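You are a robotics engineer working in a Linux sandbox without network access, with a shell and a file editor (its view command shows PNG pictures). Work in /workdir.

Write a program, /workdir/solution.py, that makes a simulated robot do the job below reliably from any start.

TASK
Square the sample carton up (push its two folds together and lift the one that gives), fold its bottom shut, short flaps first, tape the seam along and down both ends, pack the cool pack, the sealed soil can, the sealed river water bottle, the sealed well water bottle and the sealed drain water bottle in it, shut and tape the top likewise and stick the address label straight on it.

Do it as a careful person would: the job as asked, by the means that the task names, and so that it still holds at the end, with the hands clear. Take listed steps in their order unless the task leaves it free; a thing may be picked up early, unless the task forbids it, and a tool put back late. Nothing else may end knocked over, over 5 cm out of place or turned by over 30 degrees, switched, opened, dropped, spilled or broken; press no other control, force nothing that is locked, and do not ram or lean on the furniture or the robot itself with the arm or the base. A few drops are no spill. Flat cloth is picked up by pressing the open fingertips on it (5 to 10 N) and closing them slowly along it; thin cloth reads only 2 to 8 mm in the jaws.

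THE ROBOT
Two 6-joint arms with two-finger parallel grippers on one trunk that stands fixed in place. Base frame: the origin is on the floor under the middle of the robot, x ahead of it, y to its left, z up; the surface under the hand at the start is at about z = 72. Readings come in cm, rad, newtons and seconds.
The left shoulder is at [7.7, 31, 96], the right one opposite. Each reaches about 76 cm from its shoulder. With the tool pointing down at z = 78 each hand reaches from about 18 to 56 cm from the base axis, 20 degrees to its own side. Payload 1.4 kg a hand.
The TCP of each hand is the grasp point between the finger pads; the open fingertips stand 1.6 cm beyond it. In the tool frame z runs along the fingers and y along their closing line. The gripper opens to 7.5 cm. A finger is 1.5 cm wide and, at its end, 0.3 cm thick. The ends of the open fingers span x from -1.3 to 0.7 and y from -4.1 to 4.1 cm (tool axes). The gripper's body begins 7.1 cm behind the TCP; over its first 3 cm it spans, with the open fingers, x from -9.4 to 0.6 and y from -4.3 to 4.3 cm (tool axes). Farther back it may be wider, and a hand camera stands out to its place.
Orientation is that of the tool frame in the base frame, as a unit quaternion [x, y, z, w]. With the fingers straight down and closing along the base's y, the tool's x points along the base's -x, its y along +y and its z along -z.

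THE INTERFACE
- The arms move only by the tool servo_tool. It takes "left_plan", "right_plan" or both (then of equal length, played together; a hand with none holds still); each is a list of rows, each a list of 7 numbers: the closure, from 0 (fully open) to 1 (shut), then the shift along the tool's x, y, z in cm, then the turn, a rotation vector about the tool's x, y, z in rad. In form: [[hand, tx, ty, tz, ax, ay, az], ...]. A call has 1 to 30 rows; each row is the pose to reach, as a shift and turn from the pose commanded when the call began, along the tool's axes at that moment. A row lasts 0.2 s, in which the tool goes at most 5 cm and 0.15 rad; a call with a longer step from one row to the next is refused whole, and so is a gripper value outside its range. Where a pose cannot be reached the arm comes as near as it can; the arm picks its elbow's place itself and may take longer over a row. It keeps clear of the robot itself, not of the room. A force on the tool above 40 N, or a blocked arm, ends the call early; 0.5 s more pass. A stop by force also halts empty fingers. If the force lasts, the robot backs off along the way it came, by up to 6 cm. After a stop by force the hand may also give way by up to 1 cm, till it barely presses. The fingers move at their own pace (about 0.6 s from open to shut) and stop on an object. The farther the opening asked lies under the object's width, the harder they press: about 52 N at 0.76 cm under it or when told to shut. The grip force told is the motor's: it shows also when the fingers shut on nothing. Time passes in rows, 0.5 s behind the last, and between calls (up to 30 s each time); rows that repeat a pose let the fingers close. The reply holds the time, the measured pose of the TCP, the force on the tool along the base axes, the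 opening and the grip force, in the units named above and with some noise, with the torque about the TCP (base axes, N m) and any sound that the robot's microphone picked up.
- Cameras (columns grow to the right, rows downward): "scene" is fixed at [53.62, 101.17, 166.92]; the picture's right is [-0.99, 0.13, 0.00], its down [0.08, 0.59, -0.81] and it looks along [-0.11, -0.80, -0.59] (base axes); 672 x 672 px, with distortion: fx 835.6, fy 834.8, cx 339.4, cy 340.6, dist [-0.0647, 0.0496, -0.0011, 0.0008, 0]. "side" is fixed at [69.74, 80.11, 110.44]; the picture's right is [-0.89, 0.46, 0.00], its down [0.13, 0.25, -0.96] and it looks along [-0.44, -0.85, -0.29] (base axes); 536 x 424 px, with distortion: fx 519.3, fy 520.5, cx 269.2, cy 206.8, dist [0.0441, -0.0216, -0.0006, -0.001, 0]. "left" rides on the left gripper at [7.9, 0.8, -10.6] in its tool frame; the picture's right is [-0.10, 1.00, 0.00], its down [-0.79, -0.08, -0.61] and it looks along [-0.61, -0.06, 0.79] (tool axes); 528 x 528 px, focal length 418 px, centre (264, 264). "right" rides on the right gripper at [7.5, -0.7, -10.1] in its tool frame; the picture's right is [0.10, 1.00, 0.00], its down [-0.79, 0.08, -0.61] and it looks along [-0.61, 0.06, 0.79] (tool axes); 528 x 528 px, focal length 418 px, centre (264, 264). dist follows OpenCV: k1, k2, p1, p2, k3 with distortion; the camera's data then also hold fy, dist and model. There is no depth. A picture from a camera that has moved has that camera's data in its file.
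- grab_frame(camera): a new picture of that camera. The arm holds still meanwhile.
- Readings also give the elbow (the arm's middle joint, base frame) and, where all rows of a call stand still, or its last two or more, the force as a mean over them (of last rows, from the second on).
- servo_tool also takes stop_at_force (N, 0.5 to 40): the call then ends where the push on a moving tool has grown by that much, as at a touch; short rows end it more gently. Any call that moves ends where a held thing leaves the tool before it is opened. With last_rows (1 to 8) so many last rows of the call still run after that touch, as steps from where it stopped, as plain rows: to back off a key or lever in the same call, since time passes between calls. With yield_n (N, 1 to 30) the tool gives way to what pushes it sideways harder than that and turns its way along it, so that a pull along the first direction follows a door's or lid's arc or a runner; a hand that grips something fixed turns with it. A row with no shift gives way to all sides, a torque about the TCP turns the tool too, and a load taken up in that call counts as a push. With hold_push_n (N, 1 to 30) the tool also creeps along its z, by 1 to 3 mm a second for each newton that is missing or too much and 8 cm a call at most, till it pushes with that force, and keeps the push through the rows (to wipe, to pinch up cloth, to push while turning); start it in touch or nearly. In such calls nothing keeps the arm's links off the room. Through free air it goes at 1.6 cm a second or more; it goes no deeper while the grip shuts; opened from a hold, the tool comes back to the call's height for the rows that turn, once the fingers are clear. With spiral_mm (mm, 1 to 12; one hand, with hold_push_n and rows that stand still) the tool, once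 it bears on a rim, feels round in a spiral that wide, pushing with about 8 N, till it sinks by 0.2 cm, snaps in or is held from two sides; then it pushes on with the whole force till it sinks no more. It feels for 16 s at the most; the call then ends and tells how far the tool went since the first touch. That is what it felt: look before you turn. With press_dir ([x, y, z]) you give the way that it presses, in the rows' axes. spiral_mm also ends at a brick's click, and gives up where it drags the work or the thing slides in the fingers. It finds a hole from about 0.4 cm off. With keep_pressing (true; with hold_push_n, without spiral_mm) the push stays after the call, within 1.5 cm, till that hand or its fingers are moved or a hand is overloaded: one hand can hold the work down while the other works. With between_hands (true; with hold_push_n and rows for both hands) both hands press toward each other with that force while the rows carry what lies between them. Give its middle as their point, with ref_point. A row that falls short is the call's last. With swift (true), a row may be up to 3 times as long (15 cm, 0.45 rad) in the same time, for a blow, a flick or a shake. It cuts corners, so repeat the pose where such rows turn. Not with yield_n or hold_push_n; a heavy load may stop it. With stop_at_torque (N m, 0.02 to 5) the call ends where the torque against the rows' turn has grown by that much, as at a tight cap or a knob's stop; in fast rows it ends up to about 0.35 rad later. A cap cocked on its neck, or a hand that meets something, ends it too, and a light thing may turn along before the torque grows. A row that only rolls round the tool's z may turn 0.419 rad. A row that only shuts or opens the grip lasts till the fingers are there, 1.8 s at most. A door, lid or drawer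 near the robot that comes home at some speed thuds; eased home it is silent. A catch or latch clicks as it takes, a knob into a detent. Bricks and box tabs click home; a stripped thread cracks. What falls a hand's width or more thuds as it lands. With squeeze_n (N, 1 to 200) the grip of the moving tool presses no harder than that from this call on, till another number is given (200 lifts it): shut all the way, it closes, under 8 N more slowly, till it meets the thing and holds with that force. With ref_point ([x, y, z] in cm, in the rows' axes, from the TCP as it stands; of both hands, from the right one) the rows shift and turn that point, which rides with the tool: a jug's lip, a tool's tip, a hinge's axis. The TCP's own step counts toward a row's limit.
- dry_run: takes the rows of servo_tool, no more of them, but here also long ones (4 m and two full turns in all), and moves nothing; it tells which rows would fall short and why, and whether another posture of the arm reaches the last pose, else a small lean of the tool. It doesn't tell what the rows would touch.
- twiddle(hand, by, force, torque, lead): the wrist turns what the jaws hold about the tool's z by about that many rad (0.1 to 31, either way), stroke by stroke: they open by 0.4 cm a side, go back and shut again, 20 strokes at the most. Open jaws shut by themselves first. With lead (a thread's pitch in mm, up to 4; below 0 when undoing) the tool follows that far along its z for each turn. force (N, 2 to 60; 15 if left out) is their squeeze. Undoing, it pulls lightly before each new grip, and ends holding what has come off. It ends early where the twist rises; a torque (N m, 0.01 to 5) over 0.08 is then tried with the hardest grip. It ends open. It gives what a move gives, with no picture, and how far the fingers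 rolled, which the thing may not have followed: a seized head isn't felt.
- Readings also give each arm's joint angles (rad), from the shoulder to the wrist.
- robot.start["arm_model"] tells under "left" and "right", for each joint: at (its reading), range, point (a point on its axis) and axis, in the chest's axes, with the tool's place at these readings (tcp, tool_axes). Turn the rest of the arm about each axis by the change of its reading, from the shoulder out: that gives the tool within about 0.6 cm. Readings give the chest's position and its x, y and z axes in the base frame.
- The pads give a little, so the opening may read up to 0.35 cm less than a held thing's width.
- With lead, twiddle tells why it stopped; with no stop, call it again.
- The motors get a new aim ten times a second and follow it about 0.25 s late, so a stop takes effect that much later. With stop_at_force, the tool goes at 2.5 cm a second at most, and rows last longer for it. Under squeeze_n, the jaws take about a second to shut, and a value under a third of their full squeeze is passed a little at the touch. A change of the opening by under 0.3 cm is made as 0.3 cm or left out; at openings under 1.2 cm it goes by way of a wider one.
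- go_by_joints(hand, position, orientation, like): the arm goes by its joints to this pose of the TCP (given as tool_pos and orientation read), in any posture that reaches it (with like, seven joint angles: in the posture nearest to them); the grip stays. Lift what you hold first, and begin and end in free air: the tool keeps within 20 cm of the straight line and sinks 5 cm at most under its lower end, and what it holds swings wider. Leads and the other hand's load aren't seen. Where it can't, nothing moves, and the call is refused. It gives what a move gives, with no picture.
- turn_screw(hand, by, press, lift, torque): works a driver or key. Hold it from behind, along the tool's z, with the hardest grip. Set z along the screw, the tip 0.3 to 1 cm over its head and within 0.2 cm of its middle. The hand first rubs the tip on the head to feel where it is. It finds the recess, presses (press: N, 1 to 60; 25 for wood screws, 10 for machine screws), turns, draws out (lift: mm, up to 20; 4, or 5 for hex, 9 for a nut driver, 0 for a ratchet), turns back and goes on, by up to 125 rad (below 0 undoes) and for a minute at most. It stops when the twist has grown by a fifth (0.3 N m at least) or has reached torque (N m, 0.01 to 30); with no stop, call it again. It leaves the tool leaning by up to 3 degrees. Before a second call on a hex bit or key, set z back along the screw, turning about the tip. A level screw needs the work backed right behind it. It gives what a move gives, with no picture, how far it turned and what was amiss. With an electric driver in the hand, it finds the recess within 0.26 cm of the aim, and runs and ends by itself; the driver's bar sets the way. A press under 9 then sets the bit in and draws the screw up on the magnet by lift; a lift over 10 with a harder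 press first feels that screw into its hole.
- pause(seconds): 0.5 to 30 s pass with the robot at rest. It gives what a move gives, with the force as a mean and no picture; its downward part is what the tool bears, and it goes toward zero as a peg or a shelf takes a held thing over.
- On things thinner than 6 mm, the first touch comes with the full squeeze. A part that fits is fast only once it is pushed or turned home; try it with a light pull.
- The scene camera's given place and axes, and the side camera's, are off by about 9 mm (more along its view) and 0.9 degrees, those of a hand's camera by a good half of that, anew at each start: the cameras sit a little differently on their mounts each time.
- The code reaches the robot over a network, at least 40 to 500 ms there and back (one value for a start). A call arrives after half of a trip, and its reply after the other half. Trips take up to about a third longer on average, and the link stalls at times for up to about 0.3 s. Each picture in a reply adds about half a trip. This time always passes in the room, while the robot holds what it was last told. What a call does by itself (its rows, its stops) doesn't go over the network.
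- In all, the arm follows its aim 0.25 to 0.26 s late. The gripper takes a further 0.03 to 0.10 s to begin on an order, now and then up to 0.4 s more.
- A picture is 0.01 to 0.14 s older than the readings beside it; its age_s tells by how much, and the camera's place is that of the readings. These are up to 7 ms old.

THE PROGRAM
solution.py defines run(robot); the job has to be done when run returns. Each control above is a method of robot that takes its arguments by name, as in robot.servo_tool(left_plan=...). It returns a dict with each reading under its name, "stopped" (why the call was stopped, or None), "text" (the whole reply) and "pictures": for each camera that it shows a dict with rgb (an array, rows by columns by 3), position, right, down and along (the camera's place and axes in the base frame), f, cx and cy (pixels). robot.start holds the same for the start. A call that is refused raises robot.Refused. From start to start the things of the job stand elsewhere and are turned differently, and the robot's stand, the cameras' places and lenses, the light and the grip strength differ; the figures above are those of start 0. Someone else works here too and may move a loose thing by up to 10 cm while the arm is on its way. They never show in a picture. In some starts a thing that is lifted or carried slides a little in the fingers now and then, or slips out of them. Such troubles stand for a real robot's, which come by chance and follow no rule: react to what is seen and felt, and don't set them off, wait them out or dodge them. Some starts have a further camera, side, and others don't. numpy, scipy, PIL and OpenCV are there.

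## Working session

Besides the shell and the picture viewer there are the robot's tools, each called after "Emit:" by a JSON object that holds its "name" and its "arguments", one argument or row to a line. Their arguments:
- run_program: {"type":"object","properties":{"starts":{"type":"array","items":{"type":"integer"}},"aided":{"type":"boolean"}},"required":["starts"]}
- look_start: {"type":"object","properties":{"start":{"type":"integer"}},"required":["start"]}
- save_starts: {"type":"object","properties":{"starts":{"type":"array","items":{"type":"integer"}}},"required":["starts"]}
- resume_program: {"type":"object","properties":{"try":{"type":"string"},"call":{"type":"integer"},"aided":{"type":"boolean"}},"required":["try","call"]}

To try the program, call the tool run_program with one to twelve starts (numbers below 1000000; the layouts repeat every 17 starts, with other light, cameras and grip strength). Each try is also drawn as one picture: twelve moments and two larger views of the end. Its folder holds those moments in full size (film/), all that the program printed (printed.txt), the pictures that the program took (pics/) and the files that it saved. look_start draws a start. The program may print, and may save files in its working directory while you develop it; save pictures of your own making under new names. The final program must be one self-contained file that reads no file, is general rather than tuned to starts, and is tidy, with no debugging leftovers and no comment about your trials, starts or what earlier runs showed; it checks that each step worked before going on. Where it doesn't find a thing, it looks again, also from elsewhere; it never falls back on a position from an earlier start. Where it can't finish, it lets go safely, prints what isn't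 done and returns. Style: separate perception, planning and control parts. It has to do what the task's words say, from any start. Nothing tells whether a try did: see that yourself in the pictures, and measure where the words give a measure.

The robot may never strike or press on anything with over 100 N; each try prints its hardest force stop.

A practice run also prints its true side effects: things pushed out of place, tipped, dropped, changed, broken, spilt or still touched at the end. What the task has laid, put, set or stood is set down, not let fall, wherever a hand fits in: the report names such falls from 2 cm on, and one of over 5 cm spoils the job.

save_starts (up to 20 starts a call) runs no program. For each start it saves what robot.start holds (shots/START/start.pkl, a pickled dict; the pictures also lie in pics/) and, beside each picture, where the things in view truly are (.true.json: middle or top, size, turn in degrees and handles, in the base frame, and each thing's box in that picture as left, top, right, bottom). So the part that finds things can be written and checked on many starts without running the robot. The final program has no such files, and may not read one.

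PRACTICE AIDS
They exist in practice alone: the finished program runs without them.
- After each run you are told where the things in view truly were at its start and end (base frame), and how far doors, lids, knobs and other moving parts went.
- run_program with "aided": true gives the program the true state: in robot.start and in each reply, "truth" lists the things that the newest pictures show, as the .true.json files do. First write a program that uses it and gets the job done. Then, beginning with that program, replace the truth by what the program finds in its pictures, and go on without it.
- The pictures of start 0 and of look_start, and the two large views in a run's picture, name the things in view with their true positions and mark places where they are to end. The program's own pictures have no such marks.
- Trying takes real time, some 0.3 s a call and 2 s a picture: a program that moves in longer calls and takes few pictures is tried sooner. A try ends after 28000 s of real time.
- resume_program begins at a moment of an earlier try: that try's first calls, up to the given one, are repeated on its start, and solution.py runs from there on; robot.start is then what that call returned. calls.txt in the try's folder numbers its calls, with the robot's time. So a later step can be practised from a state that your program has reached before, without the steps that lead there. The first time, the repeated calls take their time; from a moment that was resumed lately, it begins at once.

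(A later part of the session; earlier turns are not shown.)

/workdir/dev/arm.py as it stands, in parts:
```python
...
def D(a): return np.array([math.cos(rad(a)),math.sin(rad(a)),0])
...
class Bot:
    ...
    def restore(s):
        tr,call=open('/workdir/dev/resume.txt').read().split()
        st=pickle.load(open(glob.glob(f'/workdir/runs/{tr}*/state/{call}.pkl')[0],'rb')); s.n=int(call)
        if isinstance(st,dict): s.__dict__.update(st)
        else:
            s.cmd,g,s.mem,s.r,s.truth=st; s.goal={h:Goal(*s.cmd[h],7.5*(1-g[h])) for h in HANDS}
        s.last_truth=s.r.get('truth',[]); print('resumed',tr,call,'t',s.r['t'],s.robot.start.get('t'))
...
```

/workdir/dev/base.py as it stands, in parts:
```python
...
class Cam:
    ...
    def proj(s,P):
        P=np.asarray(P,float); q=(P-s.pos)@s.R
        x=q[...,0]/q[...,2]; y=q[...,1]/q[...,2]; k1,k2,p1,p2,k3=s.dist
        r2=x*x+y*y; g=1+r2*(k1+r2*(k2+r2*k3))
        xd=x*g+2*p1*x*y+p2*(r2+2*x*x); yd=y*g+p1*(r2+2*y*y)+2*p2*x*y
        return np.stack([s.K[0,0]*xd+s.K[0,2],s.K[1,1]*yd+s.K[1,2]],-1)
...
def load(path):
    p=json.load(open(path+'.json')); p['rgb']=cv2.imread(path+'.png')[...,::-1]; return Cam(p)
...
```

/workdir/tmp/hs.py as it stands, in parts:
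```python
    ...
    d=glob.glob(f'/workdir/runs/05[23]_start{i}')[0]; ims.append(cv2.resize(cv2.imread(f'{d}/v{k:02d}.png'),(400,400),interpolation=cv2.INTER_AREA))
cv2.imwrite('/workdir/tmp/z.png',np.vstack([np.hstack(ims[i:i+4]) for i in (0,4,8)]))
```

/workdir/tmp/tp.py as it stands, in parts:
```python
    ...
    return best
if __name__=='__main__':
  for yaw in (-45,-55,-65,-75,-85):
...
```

```bash
cd /workdir; for r in 018 020 029 030 031; do echo "### $r"; cat runs/${r}_start7/exp_copy.py; done; cat dev/fold.py
```

```text
### 018
from ctl import *
def main(b):
    c,u,v=geo(b)
    A=c-11.5*u; B=c+11.5*u
    RR=lambda t: frame(-u*math.sin(rad(t))-Z*math.cos(rad(t)),x=-v)
    def arc(th,dz,r=16): return B+r*math.cos(rad(th))*u+(0.3+r*math.sin(rad(th))+dz)*Z
    b.move(right=[tipat(arc(100,0,15),RR(38)),tipat(arc(110,0,15),RR(38))],v=.6,hold=1); fresh(b,0)
    b.move(right=[tipat(arc(t,0,15.8),RR(38)) for t in (100,90,80,70,60,50)],v=1,hold=1); fresh(b,0)
    b.move(right=[tipat(arc(42,0,17.5),RR(38)),tipat(arc(40,0,21),RR(38))],v=1,hold=1); fresh(b,0)
    b.move(left=[(b.cmd['left'][0]-3*u+2*Z,None),(b.cmd['left'][0]-8*u+18*Z,None)],right=[(b.cmd['right'][0]+2*u+2*Z,None),(b.cmd['right'][0]+4*u+8*Z,None)],v=2,hold=1); fresh(b,0)
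    b.look('side'); b.look('scene'); fresh(b); print(tube(b))
### 020
from ctl import *
def main(b):
    c,u,v=geo(b); h='right'
    k=np.array(b.truth['carton back wall']['centre']); H=k[2]-72
    R=lambda psi: frame(v*math.cos(rad(psi))-Z*math.sin(rad(psi)),x=u)
    Q=k-9*v
    ap=[tipat(Q-4*v+9*Z,R(45),.2),tipat(Q-3.5*v+1.5*Z,R(45)),tipat(Q-.5*v-.5*Z,R(45))]
    E=np.array([42,0,72.])-6*v+((Q-c)@u-5.5)*u*0+5.5*u   # under the tip at the end of the lift
    def at(th,back): # back: how far the foot has been dragged
        foot=(Q+22*v)*[1,1,0]+72*Z; foot=foot+(E-foot)*back; t=rad(th)
        return foot+(-22*math.cos(t)+H*math.sin(t))*v+(22*math.sin(t)+H*math.cos(t))*Z
    lift=[tipat(at(th,k),R(ps)) for th,k,ps in ((15,.15,45),(30,.4,45),(45,.7,50),(60,1,62),(70,1,68),(80,1,72),(90,1,75))]
    b.move(left=(b.cmd['left'][0]+[0,8,12],None))
    b.move(right=(b.cmd['right'][0]+[-8,-3,4],None,.2))
    b.joints(h,*ap[0][:2]); b.move(right=ap[1:],v=1.2,hold=1); b.look('side'); b.look('right'); fresh(b)
    b.close(h,1); b.look('side'); fresh(b)
    for p in lift: b.move(right=p,v=1.2,hold=1); fresh(b)
    b.look('side'); b.close(h,.4); b.look('side'); fresh(b); print(tube(b))
### 029
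from ctl import *
def main(b):
    c=np.array([48.35,3.15,72]); a,s=-77.3,-38.5; E=2
    def P(c,a,s,z,g=None,ps=65):
        return {h:tipat(c+k*11.3*D(a)+(k*E-1)*D(s)+z*Z,aim(s,ps),*([g] if g is not None else [])) for h,k in (('left',-1),('right',1))}
    b.move(**P(c,a,s,28,ps=42)); b.move(**P(c,a,s,23.8,ps=52),v=1,hold=1); b.move(**P(c,a,s,23.8,1,ps=52),hold=3); fresh(b)
    c2=np.array([42,2,72.])
    for k,a2,s2 in ((.5,-75,-10),(1,-78,12),(1,-106,38),(1,-84,14)):
        b.move(**P(c+(c2-c)*k,a2,s2,23.9,ps=52),v=1,w=.08,hold=1); fresh(b,0)
    c=c2; u=D(-80); v=D(10); H=17.7
    def S(al,r=6.3,up=0,gap=0,ps=52,tilt=0,hands=HANDS):
        o={}
        for h,k in (('left',-1),('right',1)):
            R=rv(v*k*rad(tilt))@aim(10,ps)
            tip=c+k*(11.5-r*math.sin(rad(al)))*u+(k*E-1)*v+(H+up+r*math.cos(rad(al)))*Z
            if h in hands: o[h]=tipat(tip,R,1-gap/7.5,off=TIP+[0,-k*gap/2,0])
        return o
    def where():
        s=''
        for h,k in (('left',-1),('right',1)):
            p,R=b.pose(h); t=p+R@(TIP+[0,-k*b.gap(h)/2,0])-c; x=11.5-k*t@u; z=t[2]-H; s+=f' r{math.hypot(x,z):.1f} a{math.degrees(math.atan2(x,z)):.0f} v{t@v:.1f} |'
        print('   ',s)
    b.move(**S(15),hold=1); fresh(b); where()
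    for al,g,t in ((25,3,5),(42,3.8,16),(58,3.8,25),(72,3.8,32)):
        track(b,S(al,gap=g,tilt=t),gain=.9); fresh(b); where()
    b.look('side')
    b.move(**S(45,up=.5,tilt=30,gap=3.8),v=.7,hold=1); b.move(**S(30,up=7,tilt=30,gap=3.8),v=1,hold=1); b.look('scene'); fresh(b)
### 030
from fold import *
def main(b):
    x=Box([42,2],-80,17.7); u,v=x.u,x.v
    hold={'right':tipat(x.at(11.3,1,23.6),aim(12,52))}
    def S(al,r=6.1,up=0,gap=0,tilt=0): return tipat(arc(x,-u,11.5,al,r,3,up),rv(-v*rad(tilt))@aim(10,55),1-gap/7.5,off=TIP+[0,gap/2,0])
    b.move(left=S(12),**hold,hold=1); fresh(b)
    for al,g,t in ((22,2.5,0),(34,3.5,4),(46,3.8,8),(58,3.8,12),(70,3.8,15)):
        track(b,{'left':S(al,gap=g,tilt=t),**hold},gain=.85); fresh(b); polar(b,'left',x,-u,11.5,TIP+[0,g/2,0])
    b.move(left=[S(45,up=.5,tilt=15,gap=3.8),S(30,up=7,tilt=15,gap=3.8)],**hold,v=.8,hold=1); fresh(b)
    x=box_truth(b,17.7)
    short_flap(b,'left',x,hold,als=(45,60,75,90,105,120,135))
    b.look('side')
### 031
from fold import *
def main(b):
    x=box_truth(b,17.7); u,v=x.u,x.v; U=x.yaw
    RL=aim(U,35); b.move(left=[tipat(x.at(-15,0,27),RL),tipat(x.at(-14,0,16),RL),tipat(x.at(-11.9,0,16),RL)],hold=1)
    back={'left':tipat(x.at(-11.8,0,16),RL)}
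    b.close('right',.6); b.move(right=(b.cmd['right'][0]+6*Z,None)); fresh(b)
    short_flap(b,'right',x,back,als=(10,25,40,55,70,85,100,115,130,140),turn=-25,ps=(45,62,72))
    b.look('side'); fresh(b); x=box_truth(b,18.1); u,v=x.u,x.v; U=x.yaw
    b.move(left=[tipat(x.at(-16,0,17),RL),tipat(x.at(-16,3,30),RL)],right=(b.cmd['right'][0]+8*u+2*Z,aim(45,45)))
    RR=aim(U+90+45,50); b.move(right=[tipat(x.at(8,-10,30),RR),tipat(x.at(0,-10.5,28),RR),tipat(x.at(0,-10.5,16.5),RR),tipat(x.at(0,-8.4,16.5),RR)],hold=1)
    back={'right':tipat(x.at(0,-8.3,16.5),RR)}
    def P(al,r=6.3,up=0): return tipat(arc(x,v,8,al,r,0,up),aim(U+15,55),1)
    b.move(left=[P(-25,up=6),P(-25)],hold=1)
    for al in (5,15,25,35,45,55,70):
        track(b,{'left':P(al),**back},gain=.85); fresh(b); polar(b,'left',x,v,8)
    b.look('side'); b.look('scene')
from ctl import *
class Box:
    def __init__(s,c,yaw,H): s.c=np.array([c[0],c[1],72.]); s.yaw=yaw; s.u=D(yaw); s.v=D(yaw+90); s.H=H
    def at(s,a,b,z): return s.c+a*s.u+b*s.v+z*Z
def box_truth(b,H):
    c,a,s=tube(b); y=ang(a); y=(y+180)%180-180; x=Box(c,y,H); print('   box',x.c[:2],round(y,1),'shear',round((ang(s)-ang(a))%180)); return x
def arc(x,n,half,al,r,side=0,up=0):
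    """point on a flap whose wall has outward normal n"""
    return x.c+n*(half-r*math.sin(rad(al)))+np.cross(Z,n)*side+(x.H+up+r*math.cos(rad(al)))*Z
def polar(b,h,x,n,half,off=TIP):
    p,R=b.pose(h); t=p+R@off-x.c; a=half-t@n; z=t[2]-x.H; print(f'     {h[0]} r{math.hypot(a,z):.1f} a{math.degrees(math.atan2(a,z)):.0f} s{t@np.cross(Z,n):.1f}')
def short_flap(b,h,x,other=None,als=(0,15,30,45,60,75,90,105,120,135),r=6.2,side=0,turn=0,ps=(45,65,75)):
    k=-1 if h=='left' else 1; n=k*x.u; head=ang(-n)
    def P(al,r=r,up=0): return tipat(arc(x,n,11.5,al,r,side,up),aim(head+np.interp(al,[0,90],[turn,0]),np.interp(al,[0,90,135],ps)),1)
    a0=als[0]-25
    b.move(**{h:[P(a0,up=5),P(a0)]},hold=1)
    for al in als:
        track(b,{h:P(al),**(other or {})},gain=.85); fresh(b); polar(b,h,x,n,11.5)
    b.move(**{h:[P(a) for a in (110,90,70)]+[P(60,up=7)]},v=1,hold=1); fresh(b)
SKI=np.array([-4.95,0,-1.2])
def ski(x,a,side,z,tilt=31.6,lean=0):
    t=rad(tilt); R=rv(x.u*rad(lean))@frame(-Z*math.cos(t)-x.u*math.sin(t),x=-x.u)
    return tipat(x.at(a,side,z),R,1,off=SKI)
def roll(x,al,ins=2.5,r=5.3,ps=15,g=None,down=0):
    Q=rv(x.u*rad(al)); tip=x.at(-11.5+ins,8,x.H-down)+Q@Z*r
    return tipat(tip,Q@aim(x.yaw,ps),*([] if g is None else [g]))
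def roll2(x,k,al,ins=2.5,r=6.,ps=10,g=None,down=0):
    """k=+1 far flap, -1 near flap"""
    Q=rv(k*x.u*rad(al)); tip=x.at(-11.5+ins,8*k,x.H-down)+Q@Z*r
    return tipat(tip,Q@aim(x.yaw,ps),*([] if g is None else [g]))
```

View /workdir/start0/pics/000_scene.png

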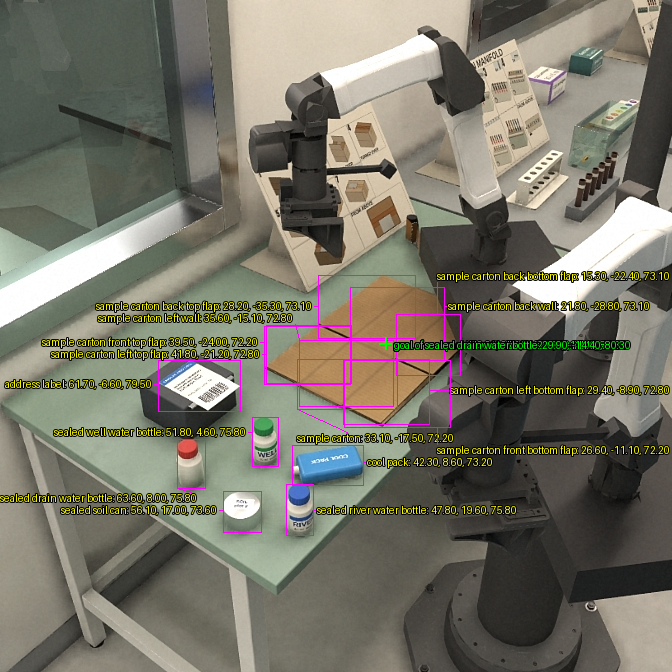

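```bash
cd /workdir; for r in 004 033 036 037 040; do echo "### $r"; cat runs/${r}_start7/exp_copy.py; done
```

```text
### 004
from ctl import *
def main(b):
    c=b.truth['carton']; a=math.radians(c['yaw']); u=np.array([math.cos(a),math.sin(a),0]); v=np.cross(Z,u); c=np.array(c['centre']); c[2]=72
    A=c-11.5*u; B=c+11.5*u; C=c+27.5*u
    t=math.radians(38)
    RL=frame(u*math.sin(t)-Z*math.cos(t),x=-v); RR=frame(-u*math.sin(t)-Z*math.cos(t),x=-v)
    b.joints('left',*tipat(A-2*u+10*Z,RL)); b.joints('right',*tipat(C+2*u+10*Z,RR))
    b.move(left=(None,None,1),right=(None,None,1),hold=3)
    b.move(left=tipat(A-2*u+1*Z,RL),right=tipat(C+2*u+1*Z,RR),v=1.5,hold=2)
    b.look('left'); b.look('right')
    for z in (0.5,0,-0.4): b.move(left=tipat(A-2*u+z*Z,RL),right=tipat(C+2*u+z*Z,RR),hold=3)
    b.move(left=tipat(A-2*u+0*Z,RL),right=tipat(C+2*u+0*Z,RR),hold=3)
    b.move(left=tipat(A+0*u,RL),right=tipat(C-0*u,RR),v=.3,hold=3); show(b,0)
    b.look('left'); b.look('right')
    b.move(left=tipat(A+0.5*u,RL),right=tipat(C-.5*u,RR),v=.3,hold=3); show(b,0)
    for th in (10,20,35,50,65,80,90):
        r=15.0
        b.move(left=tipat(A+0.5*u,RL),right=tipat(B+r*(u*math.cos(math.radians(th))+Z*math.sin(math.radians(th))),RR),v=.5,hold=2); show(b,0)
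        if th in (20,50,90): b.look('scene'); b.look('side')
### 033
from fold import *
def main(b):
    x=box_truth(b,18.1); u,v=x.u,x.v; U=x.yaw; H=x.H
    b.move(left=[(b.cmd['left'][0]-3*u,None),roll(x,0,ins=-4,g=.3)])
    b.joints('right',*ski(x,0,-2.6,H+9)[:2])
    b.move(right=ski(x,0,-2.6,H+5),hold=1); b.look('side')
    for z in (3,1.2,-.3,-.5): track(b,{'right':ski(x,0,-2.6,H+z)},gain=.85); fresh(b)
    hold={'right':ski(x,0,-2.6,H-.5)}
    b.move(left=roll(x,0),v=1,hold=1); b.look('side'); b.close('left',1); fresh(b)
    for al in (12,24,36,46): track(b,{'left':roll(x,al,down=.7),**hold},gain=.6); fresh(b)
    b.look('side'); b.look('scene')
    b.move(right=ski(x,0,-3,H+11),v=1,hold=1); fresh(b)
    for al in (58,70): track(b,{'left':roll(x,al,down=.7)},gain=.6); fresh(b)
    b.look('side')
    b.move(left=roll(x,45),hold=1); b.close('left',.65); b.move(left=roll(x,42,ins=-3),v=1,hold=1); fresh(b); b.look('scene')
### 036
from fold import *
def main(b):
    x=box_truth(b,18.1); u,v=x.u,x.v; U=x.yaw; H=x.H
    b.move(left=[roll2(x,1,30,ins=-4),roll2(x,-1,0,ins=-4,g=.4)],v=3,w=.14)
    track(b,{'left':roll2(x,-1,0,ins=-2)}); b.move(left=(b.cmd['left'][0]+4.5*u,None),v=1,hold=1); b.close('left',1); fresh(b)
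    b.move(left=[loaded('left',roll2(x,-1,al),-4*Z,M=-u*m) for al,m in ((0,.1),(15,.35),(30,.4),(45,.4),(60,.4),(78,.4))],v=.6,w=.08,hold=2); fresh(b); b.look('side')
    x=box_truth(b,18.1); u,v=x.u,x.v; U=x.yaw
    b.move(left=roll2(x,-1,42),hold=1); b.close('left',.65); b.move(left=roll2(x,-1,40,ins=-3),v=1,hold=1); fresh(b)
    x=box_truth(b,18.1); u,v=x.u,x.v; U=x.yaw
    def N(n,al): return -n*math.cos(rad(al))-Z*math.sin(rad(al))
    def P(al,r=6.,up=0,a=1): return tipat(arc(x,-v,8,al,r,a,up+.2),aim(U+135,45),1)
    def L(al,up=0,r=5.9,g=4.2,a=3): return tipat(arc(x,v,8,al,r,a,up+.2),aim(U,35),1-g/7.5,off=TIP+[0,g/2,0])
    b.move(right=(b.cmd['right'][0]+6*u,None)); b.joints('right',*P(15,up=6)[:2])
    b.move(left=[(b.cmd['left'][0]+7*Z,aim(U,40),1),L(20,4,g=0),L(25,g=0)],right=[P(15,up=6),P(20,up=3),P(25)],hold=1); b.look('side')
    for al,f in ((40,1),(55,3),(70,5),(90,8)):
        g=np.interp(al,[70,90],[0,0])
        b.move(left=loaded('left',L(al,g=g),f*N(v,al)),right=loaded('right',P(al),f*N(-v,al)),v=.6,hold=1); fresh(b); polar(b,'left',x,v,8); polar(b,'right',x,-v,8)
    b.look('side')
    b.move(left=[loaded('left',L(90),-8*Z),loaded('left',L(90),-16*Z)],v=.4,hold=2); fresh(b)
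    b.move(right=[P(90),P(80,up=8,a=6)],v=1,hold=1); fresh(b); b.look('side'); b.look('left')
### 037
from gun import *
from fold import *
def main(b):
    x=box_truth(b,18.1); u,v=x.u,x.v; U=x.yaw; H=x.H; b.mem['box']=x
    g=gun_truth(b); gr=grasp_in_gun(20,x=-7.5); p,R=tool_for(g,gr)
    b.move(right=(b.cmd['right'][0]+12*u,None))
    b.joints('right',p+14*Z,R); b.close('right',0.3,hold=0); b.move(right=(p,R),v=1.5,hold=2); b.close('right',1); gshow(b)
    p2=np.array([37,-30,p[2]]); R2=rz(math.radians(-90))@R
    b.move(right=[(p+.7*Z,R),(p2+.7*Z,R2),(p2,R2)],v=1,hold=2); gshow(b)
    b.close('right',0.3); b.move(right=(p2+10*Z,R2)); b.look('right'); gshow(b)
    g=gun_truth(b); gr=flipg(grasp_in_gun(15,x=-5.2,dz=-0.6)); p,R=tool_for(g,gr); print(ik('right',p,R)[1])
    b.joints('right',p+10*Z,R); b.move(right=(p-.5*Z,R),v=1.5,hold=2); b.close('right',1); gshow(b)
    P,Q=b.pose('right'); g=gun_truth(b); gr=(g[1].T@(P-g[0]),g[1].T@Q); b.mem['gr']=gr; print(gr)
    b.move(right=(p+16*Z,R),v=1,hold=2); gshow(b)
    t=-u; T=lambda a,z,phi,F=np.zeros(3): gload('right',gun_pose(x.at(a,0,z),t,phi),gr,F)
    for a,z,phi in ((17,14,25),(12.7,13,25),(12.7,19.3,25),(0,19.3,25),(-12.7,19.3,25),(-12.7,13,25),(-12.7,13,0),(-12.7,13,45),(12.7,13,-30)): chk('right',[T(a,z,phi)],2.2)
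    b.joints('right',*T(18,15,20)); groll(b,x,gr); b.look('scene'); b.look('side'); b.look('right')
### 040
from arm import *
def main(b):
    x=Box(b.mem['box'].c,b.mem['box'].yaw,18.1); b.mem['box']=x; u,v=x.u,x.v; H=x.H; gr=b.mem['gr']; t=-u
    b.load['right']=(4.,gr[1].T@([2.5,0,0]-gr[0])); b.goal['right']=Goal(*b.pose('right'),0)
    L=b.pose('left'); b.goal['left']=Goal(*L,4.2).push(-15*Z,at=TIP+[0,2.1,0])
    T=lambda a,z,phi,F=O: gun_goal(gr,x.at(a,0,z-.7),t,phi,F)
    def go(*ps,pic=0,v=.4):
        b.move(right=list(ps),v=v,df=1.5,hold=2); groll(b,x,gr)
        if pic: b.look('scene')
    go(T(15,12.5,10),v=1); go(T(15,13.5,10)); go(T(12.6,13.5,10),T(12.6,13.5,10,4*t))
    for z in (15,16.5,17.5,18.3,19): go(T(12.6,z,10,4*t),pic=z in(16.5,18.3,19))
    go(T(9,19.5,10,-5*Z),pic=1)
    go(T(3,19.5,10,-5*Z),pic=1)
```

```bash
cd /workdir; cat > tmp/lay.py <<'EOF'
import sys; sys.path.insert(0,'/workdir/dev')
from arm import *
import glob
def truth_of(n):
    d=pickle.load(open(glob.glob(f'/workdir/runs/05[23]_start{n}/data.pkl')[0],'rb')); return d[2]
if __name__=='__main__':
    T=truth_of(0)
    for k,v in T.items():
        if 'flap' not in k and 'wall' not in k and 'hinge' not in k and 'fold' not in k: print(k,{a:b for a,b in v.items() if a!='name'})
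    S=3.0; tiles=[]
    for n in range(17):
        T=truth_of(n); im=np.full((int(100*S),int(130*S),3),255,np.uint8)
        px=lambda p: np.int32(np.stack([(55-np.asarray(p)[...,1])*S,(88-np.asarray(p)[...,0])*S],-1))
        def rect(c,yaw,a0,a1,b0,b1,col,th=1):
            c=np.array([c[0],c[1],0]); u,v=D(yaw),D(yaw+90); cv2.polylines(im,[px(np.array([c+a*u+b*v for a,b in ((a0,b0),(a1,b0),(a1,b1),(a0,b1))]))],True,col,th)
        g=[v for k,v in T.items() if 'gun' in k][0]; ty=g['yaw']-10; ty=round(ty/45)*45
        rect(g['centre'],ty,-24.5,37.5,-20,90,(0,150,0))
        rect(g['centre'],ty,18,37.3,-12,30,(150,150,150))
        rect([0,0],0,-8,15.7,-43.3,43.3,(0,0,0))
        rect(g['centre'],g['yaw'],-15.35,-3.35,-2.8,-.6,(0,0,255),2); rect(g['centre'],g['yaw'],-2,15.3,-6,6,(0,120,255))
        c=T['carton']; rect(c['centre'],c['yaw'],-11.5,27.5,-13.1,13.1,(40,90,150),2)
        for k,v in T.items():
            if 'bottle' in k: cv2.circle(im,tuple(px(v['centre']).tolist()),int(2*S),(200,0,200),-1)
            if 'can' in k: cv2.circle(im,tuple(px(v['centre']).tolist()),int(2.7*S),(100,100,100),-1)
            if 'cool' in k: rect(v['centre'],v['yaw'],-5.4,5.4,-2.6,2.6,(255,0,0),2)
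            if 'label' in k: rect(v['centre'],v['yaw'],-6,6,-3.3,8.5,(0,0,0),2)
        for y in (30,-30): cv2.circle(im,tuple(px([6,y]).tolist()),5,(0,0,0),-1)
        cv2.drawMarker(im,tuple(px([42,-12]).tolist()),(0,0,0))
        cv2.putText(im,str(n),(5,25),0,.8,(0,0,0),2); cv2.rectangle(im,(0,0),im.shape[1::-1],(0,0,0)); tiles.append(im)
    tiles+=[tiles[0]*0+255]*3
    cv2.imwrite('/workdir/tmp/z.png',np.vstack([np.hstack(tiles[i:i+4]) for i in range(0,20,4)]))
EOF
python3 tmp/lay.py
```

```text
carton {'centre': [33.1, -17.5, 72.2], 'size': [23.0, 10.1, 0.4], 'yaw': -135.0, 'tilt': 0, 'foot_top_z': [72.0, 72.3]}
cool pack {'centre': [42.3, 8.6, 73.2], 'size': [10.8, 5.2, 2.4], 'yaw': 6.0, 'tilt': 0, 'foot_top_z': [72.0, 74.4]}
carton inside {'top': [29.9, -14.4, 80.3], 'size': [21.8, 14.8], 'yaw': -135.0}
soil can {'centre': [56.1, 17.0, 73.6], 'size': [5.4, 5.4, 3.2], 'yaw': 168.0, 'tilt': 0, 'foot_top_z': [72.0, 75.2]}
river water bottle {'centre': [47.8, 19.6, 75.8], 'size': [3.9, 3.9, 7.6], 'yaw': -160.0, 'tilt': 0, 'foot_top_z': [72.0, 79.6]}
well water bottle {'centre': [51.8, 4.6, 75.8], 'size': [3.9, 3.9, 7.6], 'yaw': -162.0, 'tilt': 0, 'foot_top_z': [72.0, 79.6]}
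drain water bottle {'centre': [63.6, 8.0, 75.8], 'size': [3.9, 3.9, 7.6], 'yaw': 31.0, 'tilt': 0, 'foot_top_z': [72.0, 79.6]}
address label {'centre': [61.7, -6.6, 79.5], 'size': [7.6, 11.4, 0.0], 'yaw': -135.0, 'tilt': 0, 'foot_top_z': [79.4, 79.6]}
carton leaflet {'centre': [31.6, -64.1, 85.3], 'size': [42.0, 19.3, 26.5], 'yaw': -135.0, 'tilt': 0, 'foot_top_z': [72.0, 98.5]}
red tape gun {'centre': [4.7, -50.8, 74.9], 'size': [30.7, 12.5, 5.8], 'yaw': -35.0, 'tilt': 0, 'foot_top_z': [72.0, 77.8], 'handles': [[-4.0, -46.8, 74.9]]}
label feeder {'centre': [63.6, -8.4, 75.7], 'size': [12.0, 11.8, 7.5], 'yaw': -135.0, 'tilt': 0, 'foot_top_z': [72.0, 79.5]}
```

View /workdir/tmp/z.png

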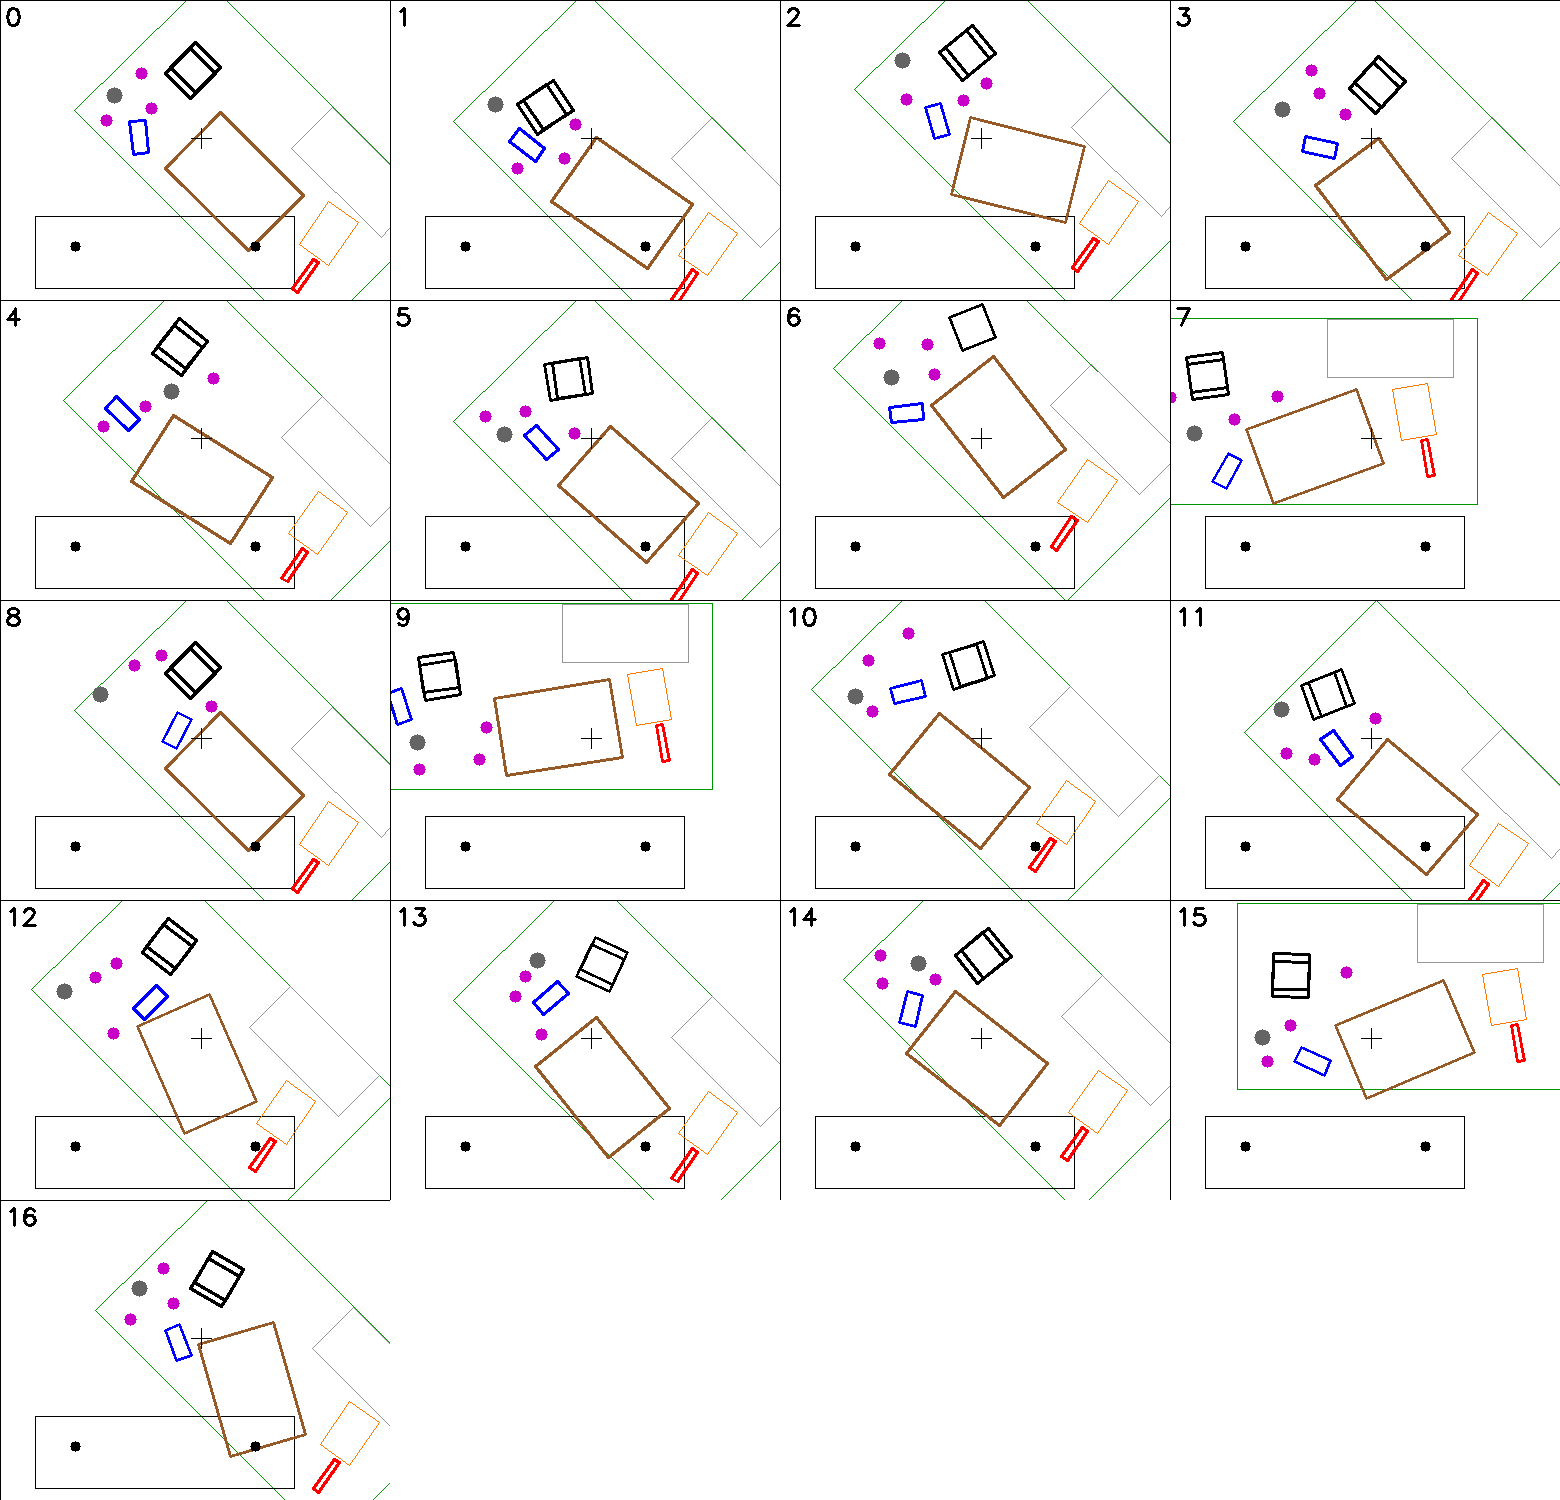

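```bash
cd /workdir
cat tmp/cal.py; cat runs/053_start3/exp_copy.py 2>/dev/null || cat runs/052_start3/exp_copy.py
```

```text
import sys; sys.path.insert(0,'/workdir/dev')
from arm import *
from scipy.optimize import least_squares
def capmodel(c):
    a=np.arange(24)*math.pi/12; return np.array([[c[0]+1.5*math.cos(t),c[1]+1.5*math.sin(t),z] for t in a for z in (78.2,79.6)])
def cen(uv):
    m=cv2.moments(cv2.convexHull(uv.astype(np.float32)*20)); return np.array([m['m10'],m['m01']])/m['m00']/20,m['m00']/400
def gather(run):
    data=pickle.load(open(f'/workdir/runs/{run}/data.pkl','rb')); T={x['name']:x for d in data for x in d[3]}; obs=[]
    for i,(h,r,pic,tr,slip) in enumerate(data):
        im=cv2.imread(f'/workdir/runs/{run}/v{i:02d}.png'); hsv=cv2.cvtColor(im,cv2.COLOR_BGR2HSV).astype(int); H,S,V=hsv.transpose(2,0,1); cam=Cam(pic); o=[]
        for n,m in (('river',(H>106)&(H<125)&(S>100)&(V>45)),('well',(H>50)&(H<85)&(S>105)&(V>40)),('drain',((H<7)|(H>172))&(S>140)&(V>45))):
            c=T[f'sealed {n} water bottle']['centre']; p,A=cen(cam.proj(capmodel(c)))
            k,lab,st,ce=cv2.connectedComponentsWithStats(cv2.morphologyEx(m.astype(np.uint8),cv2.MORPH_OPEN,np.ones((5,5),np.uint8)))
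            js=[j for j in range(1,k) if .8<st[j,4]/A<1.25 and np.linalg.norm(ce[j]-p)<70 and st[j,0]>0 and st[j,1]>0]
            if js: j=min(js,key=lambda j:np.linalg.norm(ce[j]-p)); o.append((np.array([c[0],c[1],78.9]),ce[j],ce[j]-p))
        obs.append((h,np.delete(r[h+'_joint angles'],2),cam,o,slip,np.array(r[h+'_tool_pos']),Rot.from_quat(r[h+'_orientation']).as_matrix()))
    return obs
if __name__=='__main__':
  for run in ('051_start7','051_start3'):
    obs=gather(run)
    for h in HANDS:
        ob=[o for o in obs if o[0]==h and o[3]]
        print(run,h,'n',sum(len(o[3]) for o in ob),'raw px',' '.join(str(np.mean([x[2] for x in o[3]],0).round().astype(int)) for o in ob))
        def res(x,use):
            out=[]
            for _,q,cam,o,slip,p,R in ob:
                q=ik(h,p,R)[0]; off=R.T@(cam.pos-p); Rc=R.T@cam.R; J=jac(h,q)
                tq=J.T@np.r_[0,0,-1,np.cross(R@[-.04,0,-.1],[0,0,-1])]
                p2,R2,_=fk(h,q+x[:6]*use[0]+x[12:18]*tq*[1,1,1,4,4,8]*use[2]+x[18:24]*slip*use[3]); pos=p2+R2@(off+x[6:9]*20*use[1]); RR=R2@Rc@rv(x[9:12]*use[1])
                for P,uv,_ in o: d=(P-pos)@RR; out+=list(d[:2]/d[2]*cam.K[0,0]+cam.K[:2,2]-uv)
            return np.r_[out,x*20]
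        for use in ((0,1,0,0),(1,1,0,0),(1,1,1,0),(1,1,1,1)):
            s=least_squares(res,np.zeros(24),args=(use,),loss='soft_l1'); r=res(s.x,use)[:-24]
            print('  ',use,'rms %.1f'%r.std(),'dq',np.degrees(s.x[:6]).round(1),'cam',(s.x[6:9]*20).round(1),np.degrees(s.x[9:12]).round(1),'k',np.degrees(s.x[12:18]).round(1),'b',np.degrees(s.x[18:]).round(1))
from arm import *
def main(b):
    rng=np.random.default_rng(1); data=[]
    def snap(h,tag):
        r=b.call('grab_frame',camera=h); pic=r['pictures'][h]
        data.append((h,{k:v for k,v in b.r.items() if k not in('pictures','truth')},{k:v for k,v in pic.items() if k!='rgb'},r['truth'],b.slip[h].copy(),tag)); cv2.imwrite(f'v{len(data)-1:02d}.png',pic['rgb'][...,::-1])
    def pose(h,eye,tg,spin):
        d=unit(np.array(tg,float)-eye); R=frame(d,x=np.cross(d,[1,0,.3]))@rz(spin)@rx(-.1)@CAMOFF[h][1].T; return Goal(eye-R@CAMOFF[h][0],R,0)
    def best(h,eye,tg):
        gs=[pose(h,np.array(eye,float),tg,a) for a in np.arange(36)*math.pi/18]; m=[min(4,margin(h,g.p,g.R))-.3*abs(ik(h,g.p,g.R)[0][5]) for g in gs]; return gs[int(np.argmax(m))]
    for (el,tl),(er,tr) in ((((35,42,124),(45,42,72)),((25,-58,117),(20,-52,72))),(((42,25,124),(58,18,72)),((38,-38,124),(45,-38,72))),(((36,14,124),(42,2,72)),((34,-18,122),(32,-18,72)))):
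        b.swing(hold=3,left=best('left',el,tl),right=best('right',er,tr)); snap('left','survey'); snap('right','survey')
    P=np.array([x['centre'] for k,x in b.truth.items() if 'bottle' in k]); c=P.mean(0)
    for h in HANDS:
        oth='right' if h=='left' else 'left'; sg=-SGN[oth]
        b.swing(**{oth:Goal(*fk(oth,np.array([-.6,0,1.35,1.1,1.57,0]))[:2])}); n=0; k=0
        while n<7 and k<20000:
            k+=1; eye=np.array([rng.uniform(15,55),rng.uniform(-25,55),rng.uniform(100,128)]); tg=c
            if not 30<np.linalg.norm(tg-eye)<60: continue
            g=pose(h,eye,tg,rng.uniform(-3.2,3.2)); g.R=g.R; g=Goal(g.p,g.R@ry(.15),0); S,m=spheres(h,g.p,g.R,0)
            if margin(h,g.p,g.R,other=(spheres(oth,b.goal[oth].p,b.goal[oth].R,0)[0],RAD))<2.5 or (S[:NH+4,2]-RAD[:NH+4]).min()<101: continue
            b.swing(hold=3,**{h:g}); snap(h,'cal'); n+=1
    r=b.call('grab_frame',camera='scene'); pic=r['pictures']['scene']; cv2.imwrite('scene.png',pic['rgb'][...,::-1])
    pickle.dump((data,{k:v for k,v in pic.items() if k!='rgb'},b.truth),open('data.pkl','wb'))
```

```bash
cd /workdir; python3 - <<'EOF'
import cv2,glob,numpy as np,pickle
ims=[]
for n in (1,2,6,7,10,12,13,15,16):
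    d=glob.glob(f'runs/05[23]_start{n}')[0]; im=cv2.imread(d+'/scene.png'); s=pickle.load(open(d+'/data.pkl','rb'))[1]
    print(n,im.shape,np.round(s['position']),np.round(s['along'],2),round(s['f']))
    ims.append(cv2.resize(im,(500,500),interpolation=cv2.INTER_AREA))
cv2.imwrite('tmp/z.png',np.vstack([np.hstack(ims[i:i+3]) for i in (0,3,6)]))
EOF
```

```text
1 (672, 672, 3) [ 82.  37. 156.] [-0.55 -0.36 -0.75] 658
2 (672, 672, 3) [ 86.  36. 166.] [-0.45 -0.4  -0.8 ] 618
6 (672, 672, 3) [ 41.  87. 143.] [ 0.15 -0.83 -0.54] 836
7 (672, 672, 3) [  7. -40. 164.] [ 0.39  0.47 -0.79] 517
10 (672, 672, 3) [106.  11. 156.] [-0.64 -0.06 -0.77] 462
12 (672, 672, 3) [104.  10. 157.] [-0.64 -0.04 -0.77] 452
13 (672, 672, 3) [ 96.  37. 137.] [-0.66 -0.42 -0.63] 622
15 (672, 672, 3) [ 20. -84. 150.] [ 0.29  0.68 -0.67] 585
16 (672, 672, 3) [ 48.  92. 172.] [-0.06 -0.78 -0.62] 836
```

View /workdir/tmp/z.png

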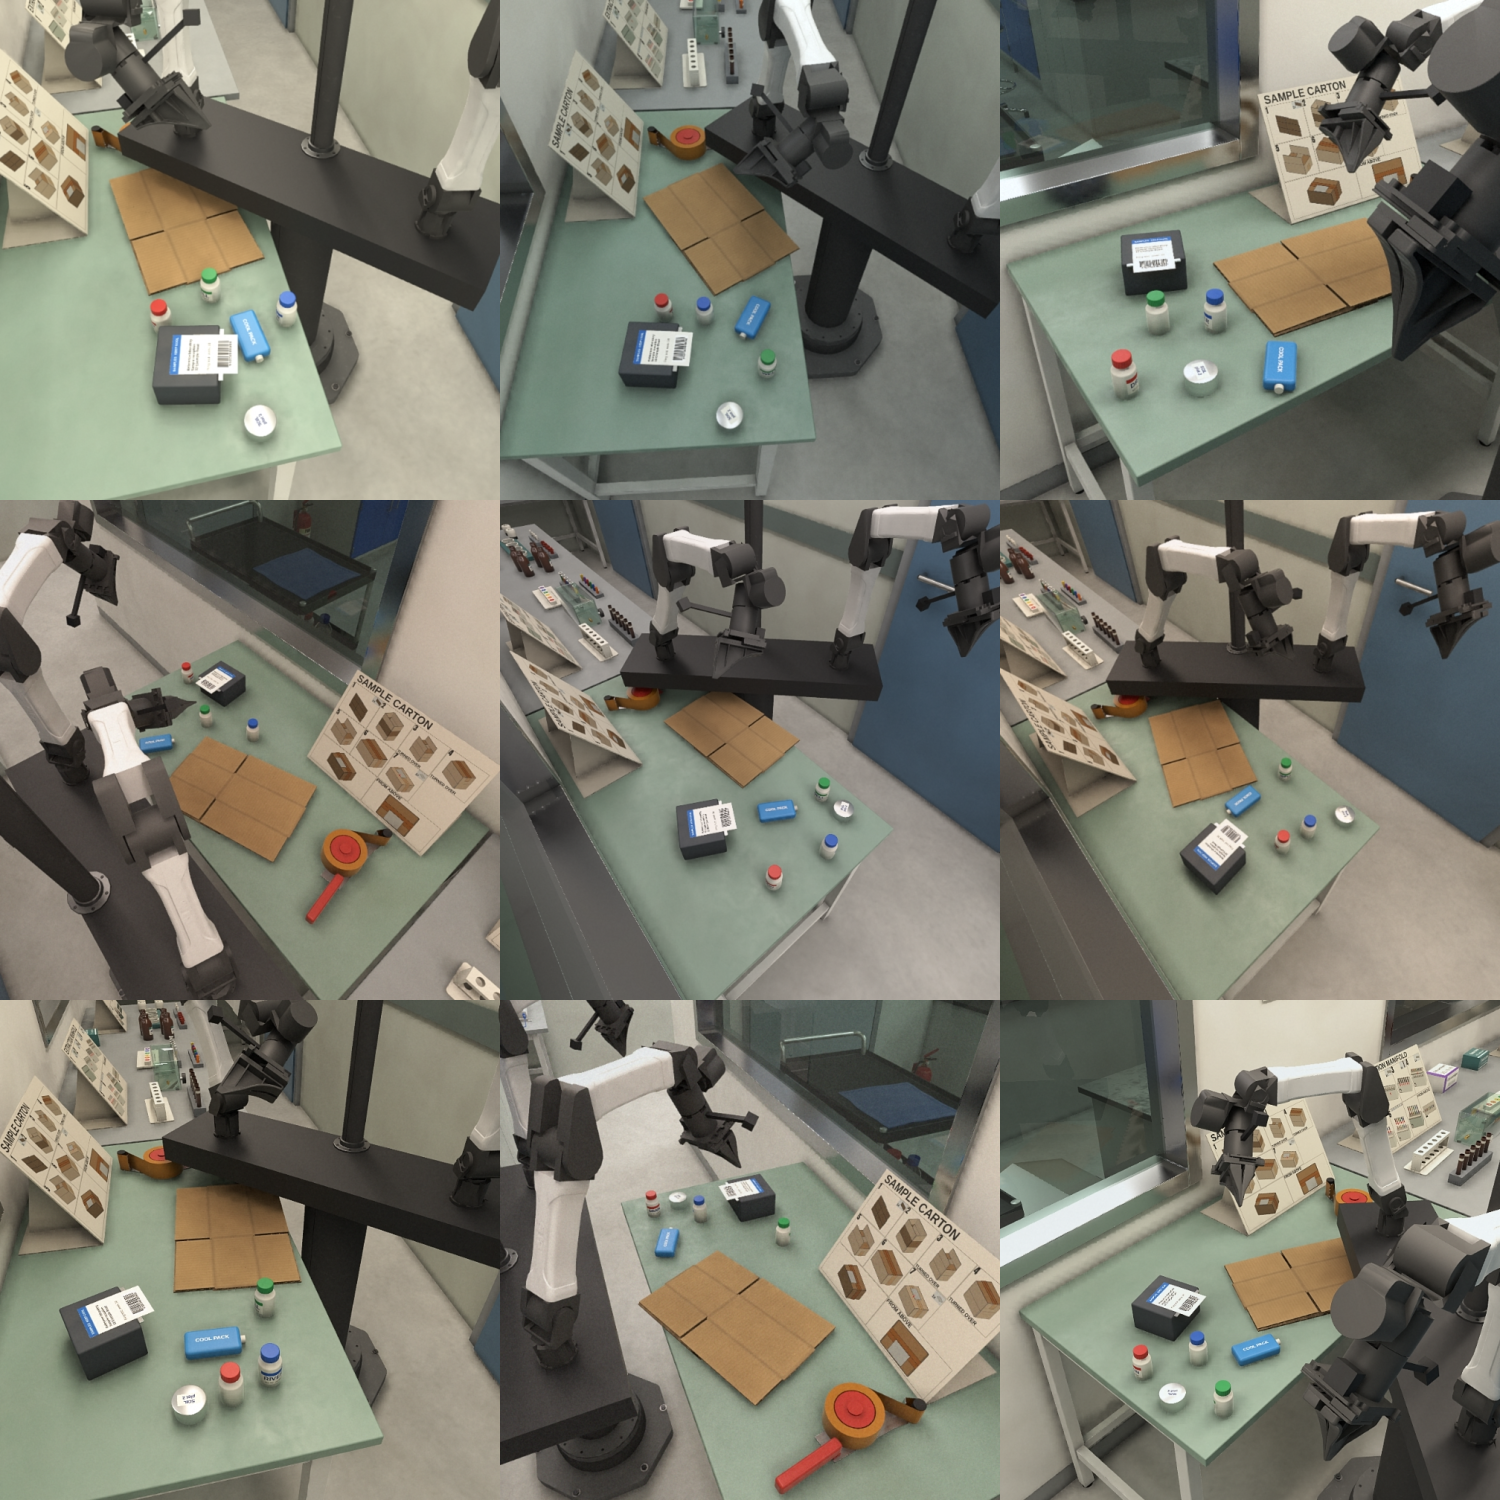

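```bash
cd /workdir; python3 - <<'EOF'
import sys; sys.path.insert(0,'dev')
from arm import *
ims=[]
for n in (0,2,6,7,15,12):
    d=glob.glob(f'runs/05[23]_start{n}')[0]; data,s,T=pickle.load(open(d+'/data.pkl','rb')); g=T['red tape gun']['centre']
    best=None
    for i,x in enumerate(data):
        c=Cam(x[2]); p=c.proj(np.array(g)+3*D(T['red tape gun']['yaw'])); dist=np.linalg.norm(c.pos-g)
        if x[0]=='right' and x[5]=='survey' and ((np.array(g)-c.pos)@c.R[:,2])>0:
            sc=-np.abs(p-[264,150]).sum()
            if best is None or sc>best[0]: best=(sc,i,p)
    im=cv2.imread(d+f'/v{best[1]:02d}.png'); ims.append(im)
cv2.imwrite('tmp/z.png',np.vstack([np.hstack(ims[i:i+3]) for i in (0,3)]))
EOF
ls runs/011_start7/pics | head -20
```

```text
000_left.json
000_left.png
000_right.json
000_right.png
000_scene.json
000_scene.png
000_side.json
000_side.png
004_right.json
004_right.png
011_right.json
011_right.png
014_right.json
014_right.png
016_right.json
016_right.png
020_right.json
020_right.png
021_scene.json
021_scene.png
```

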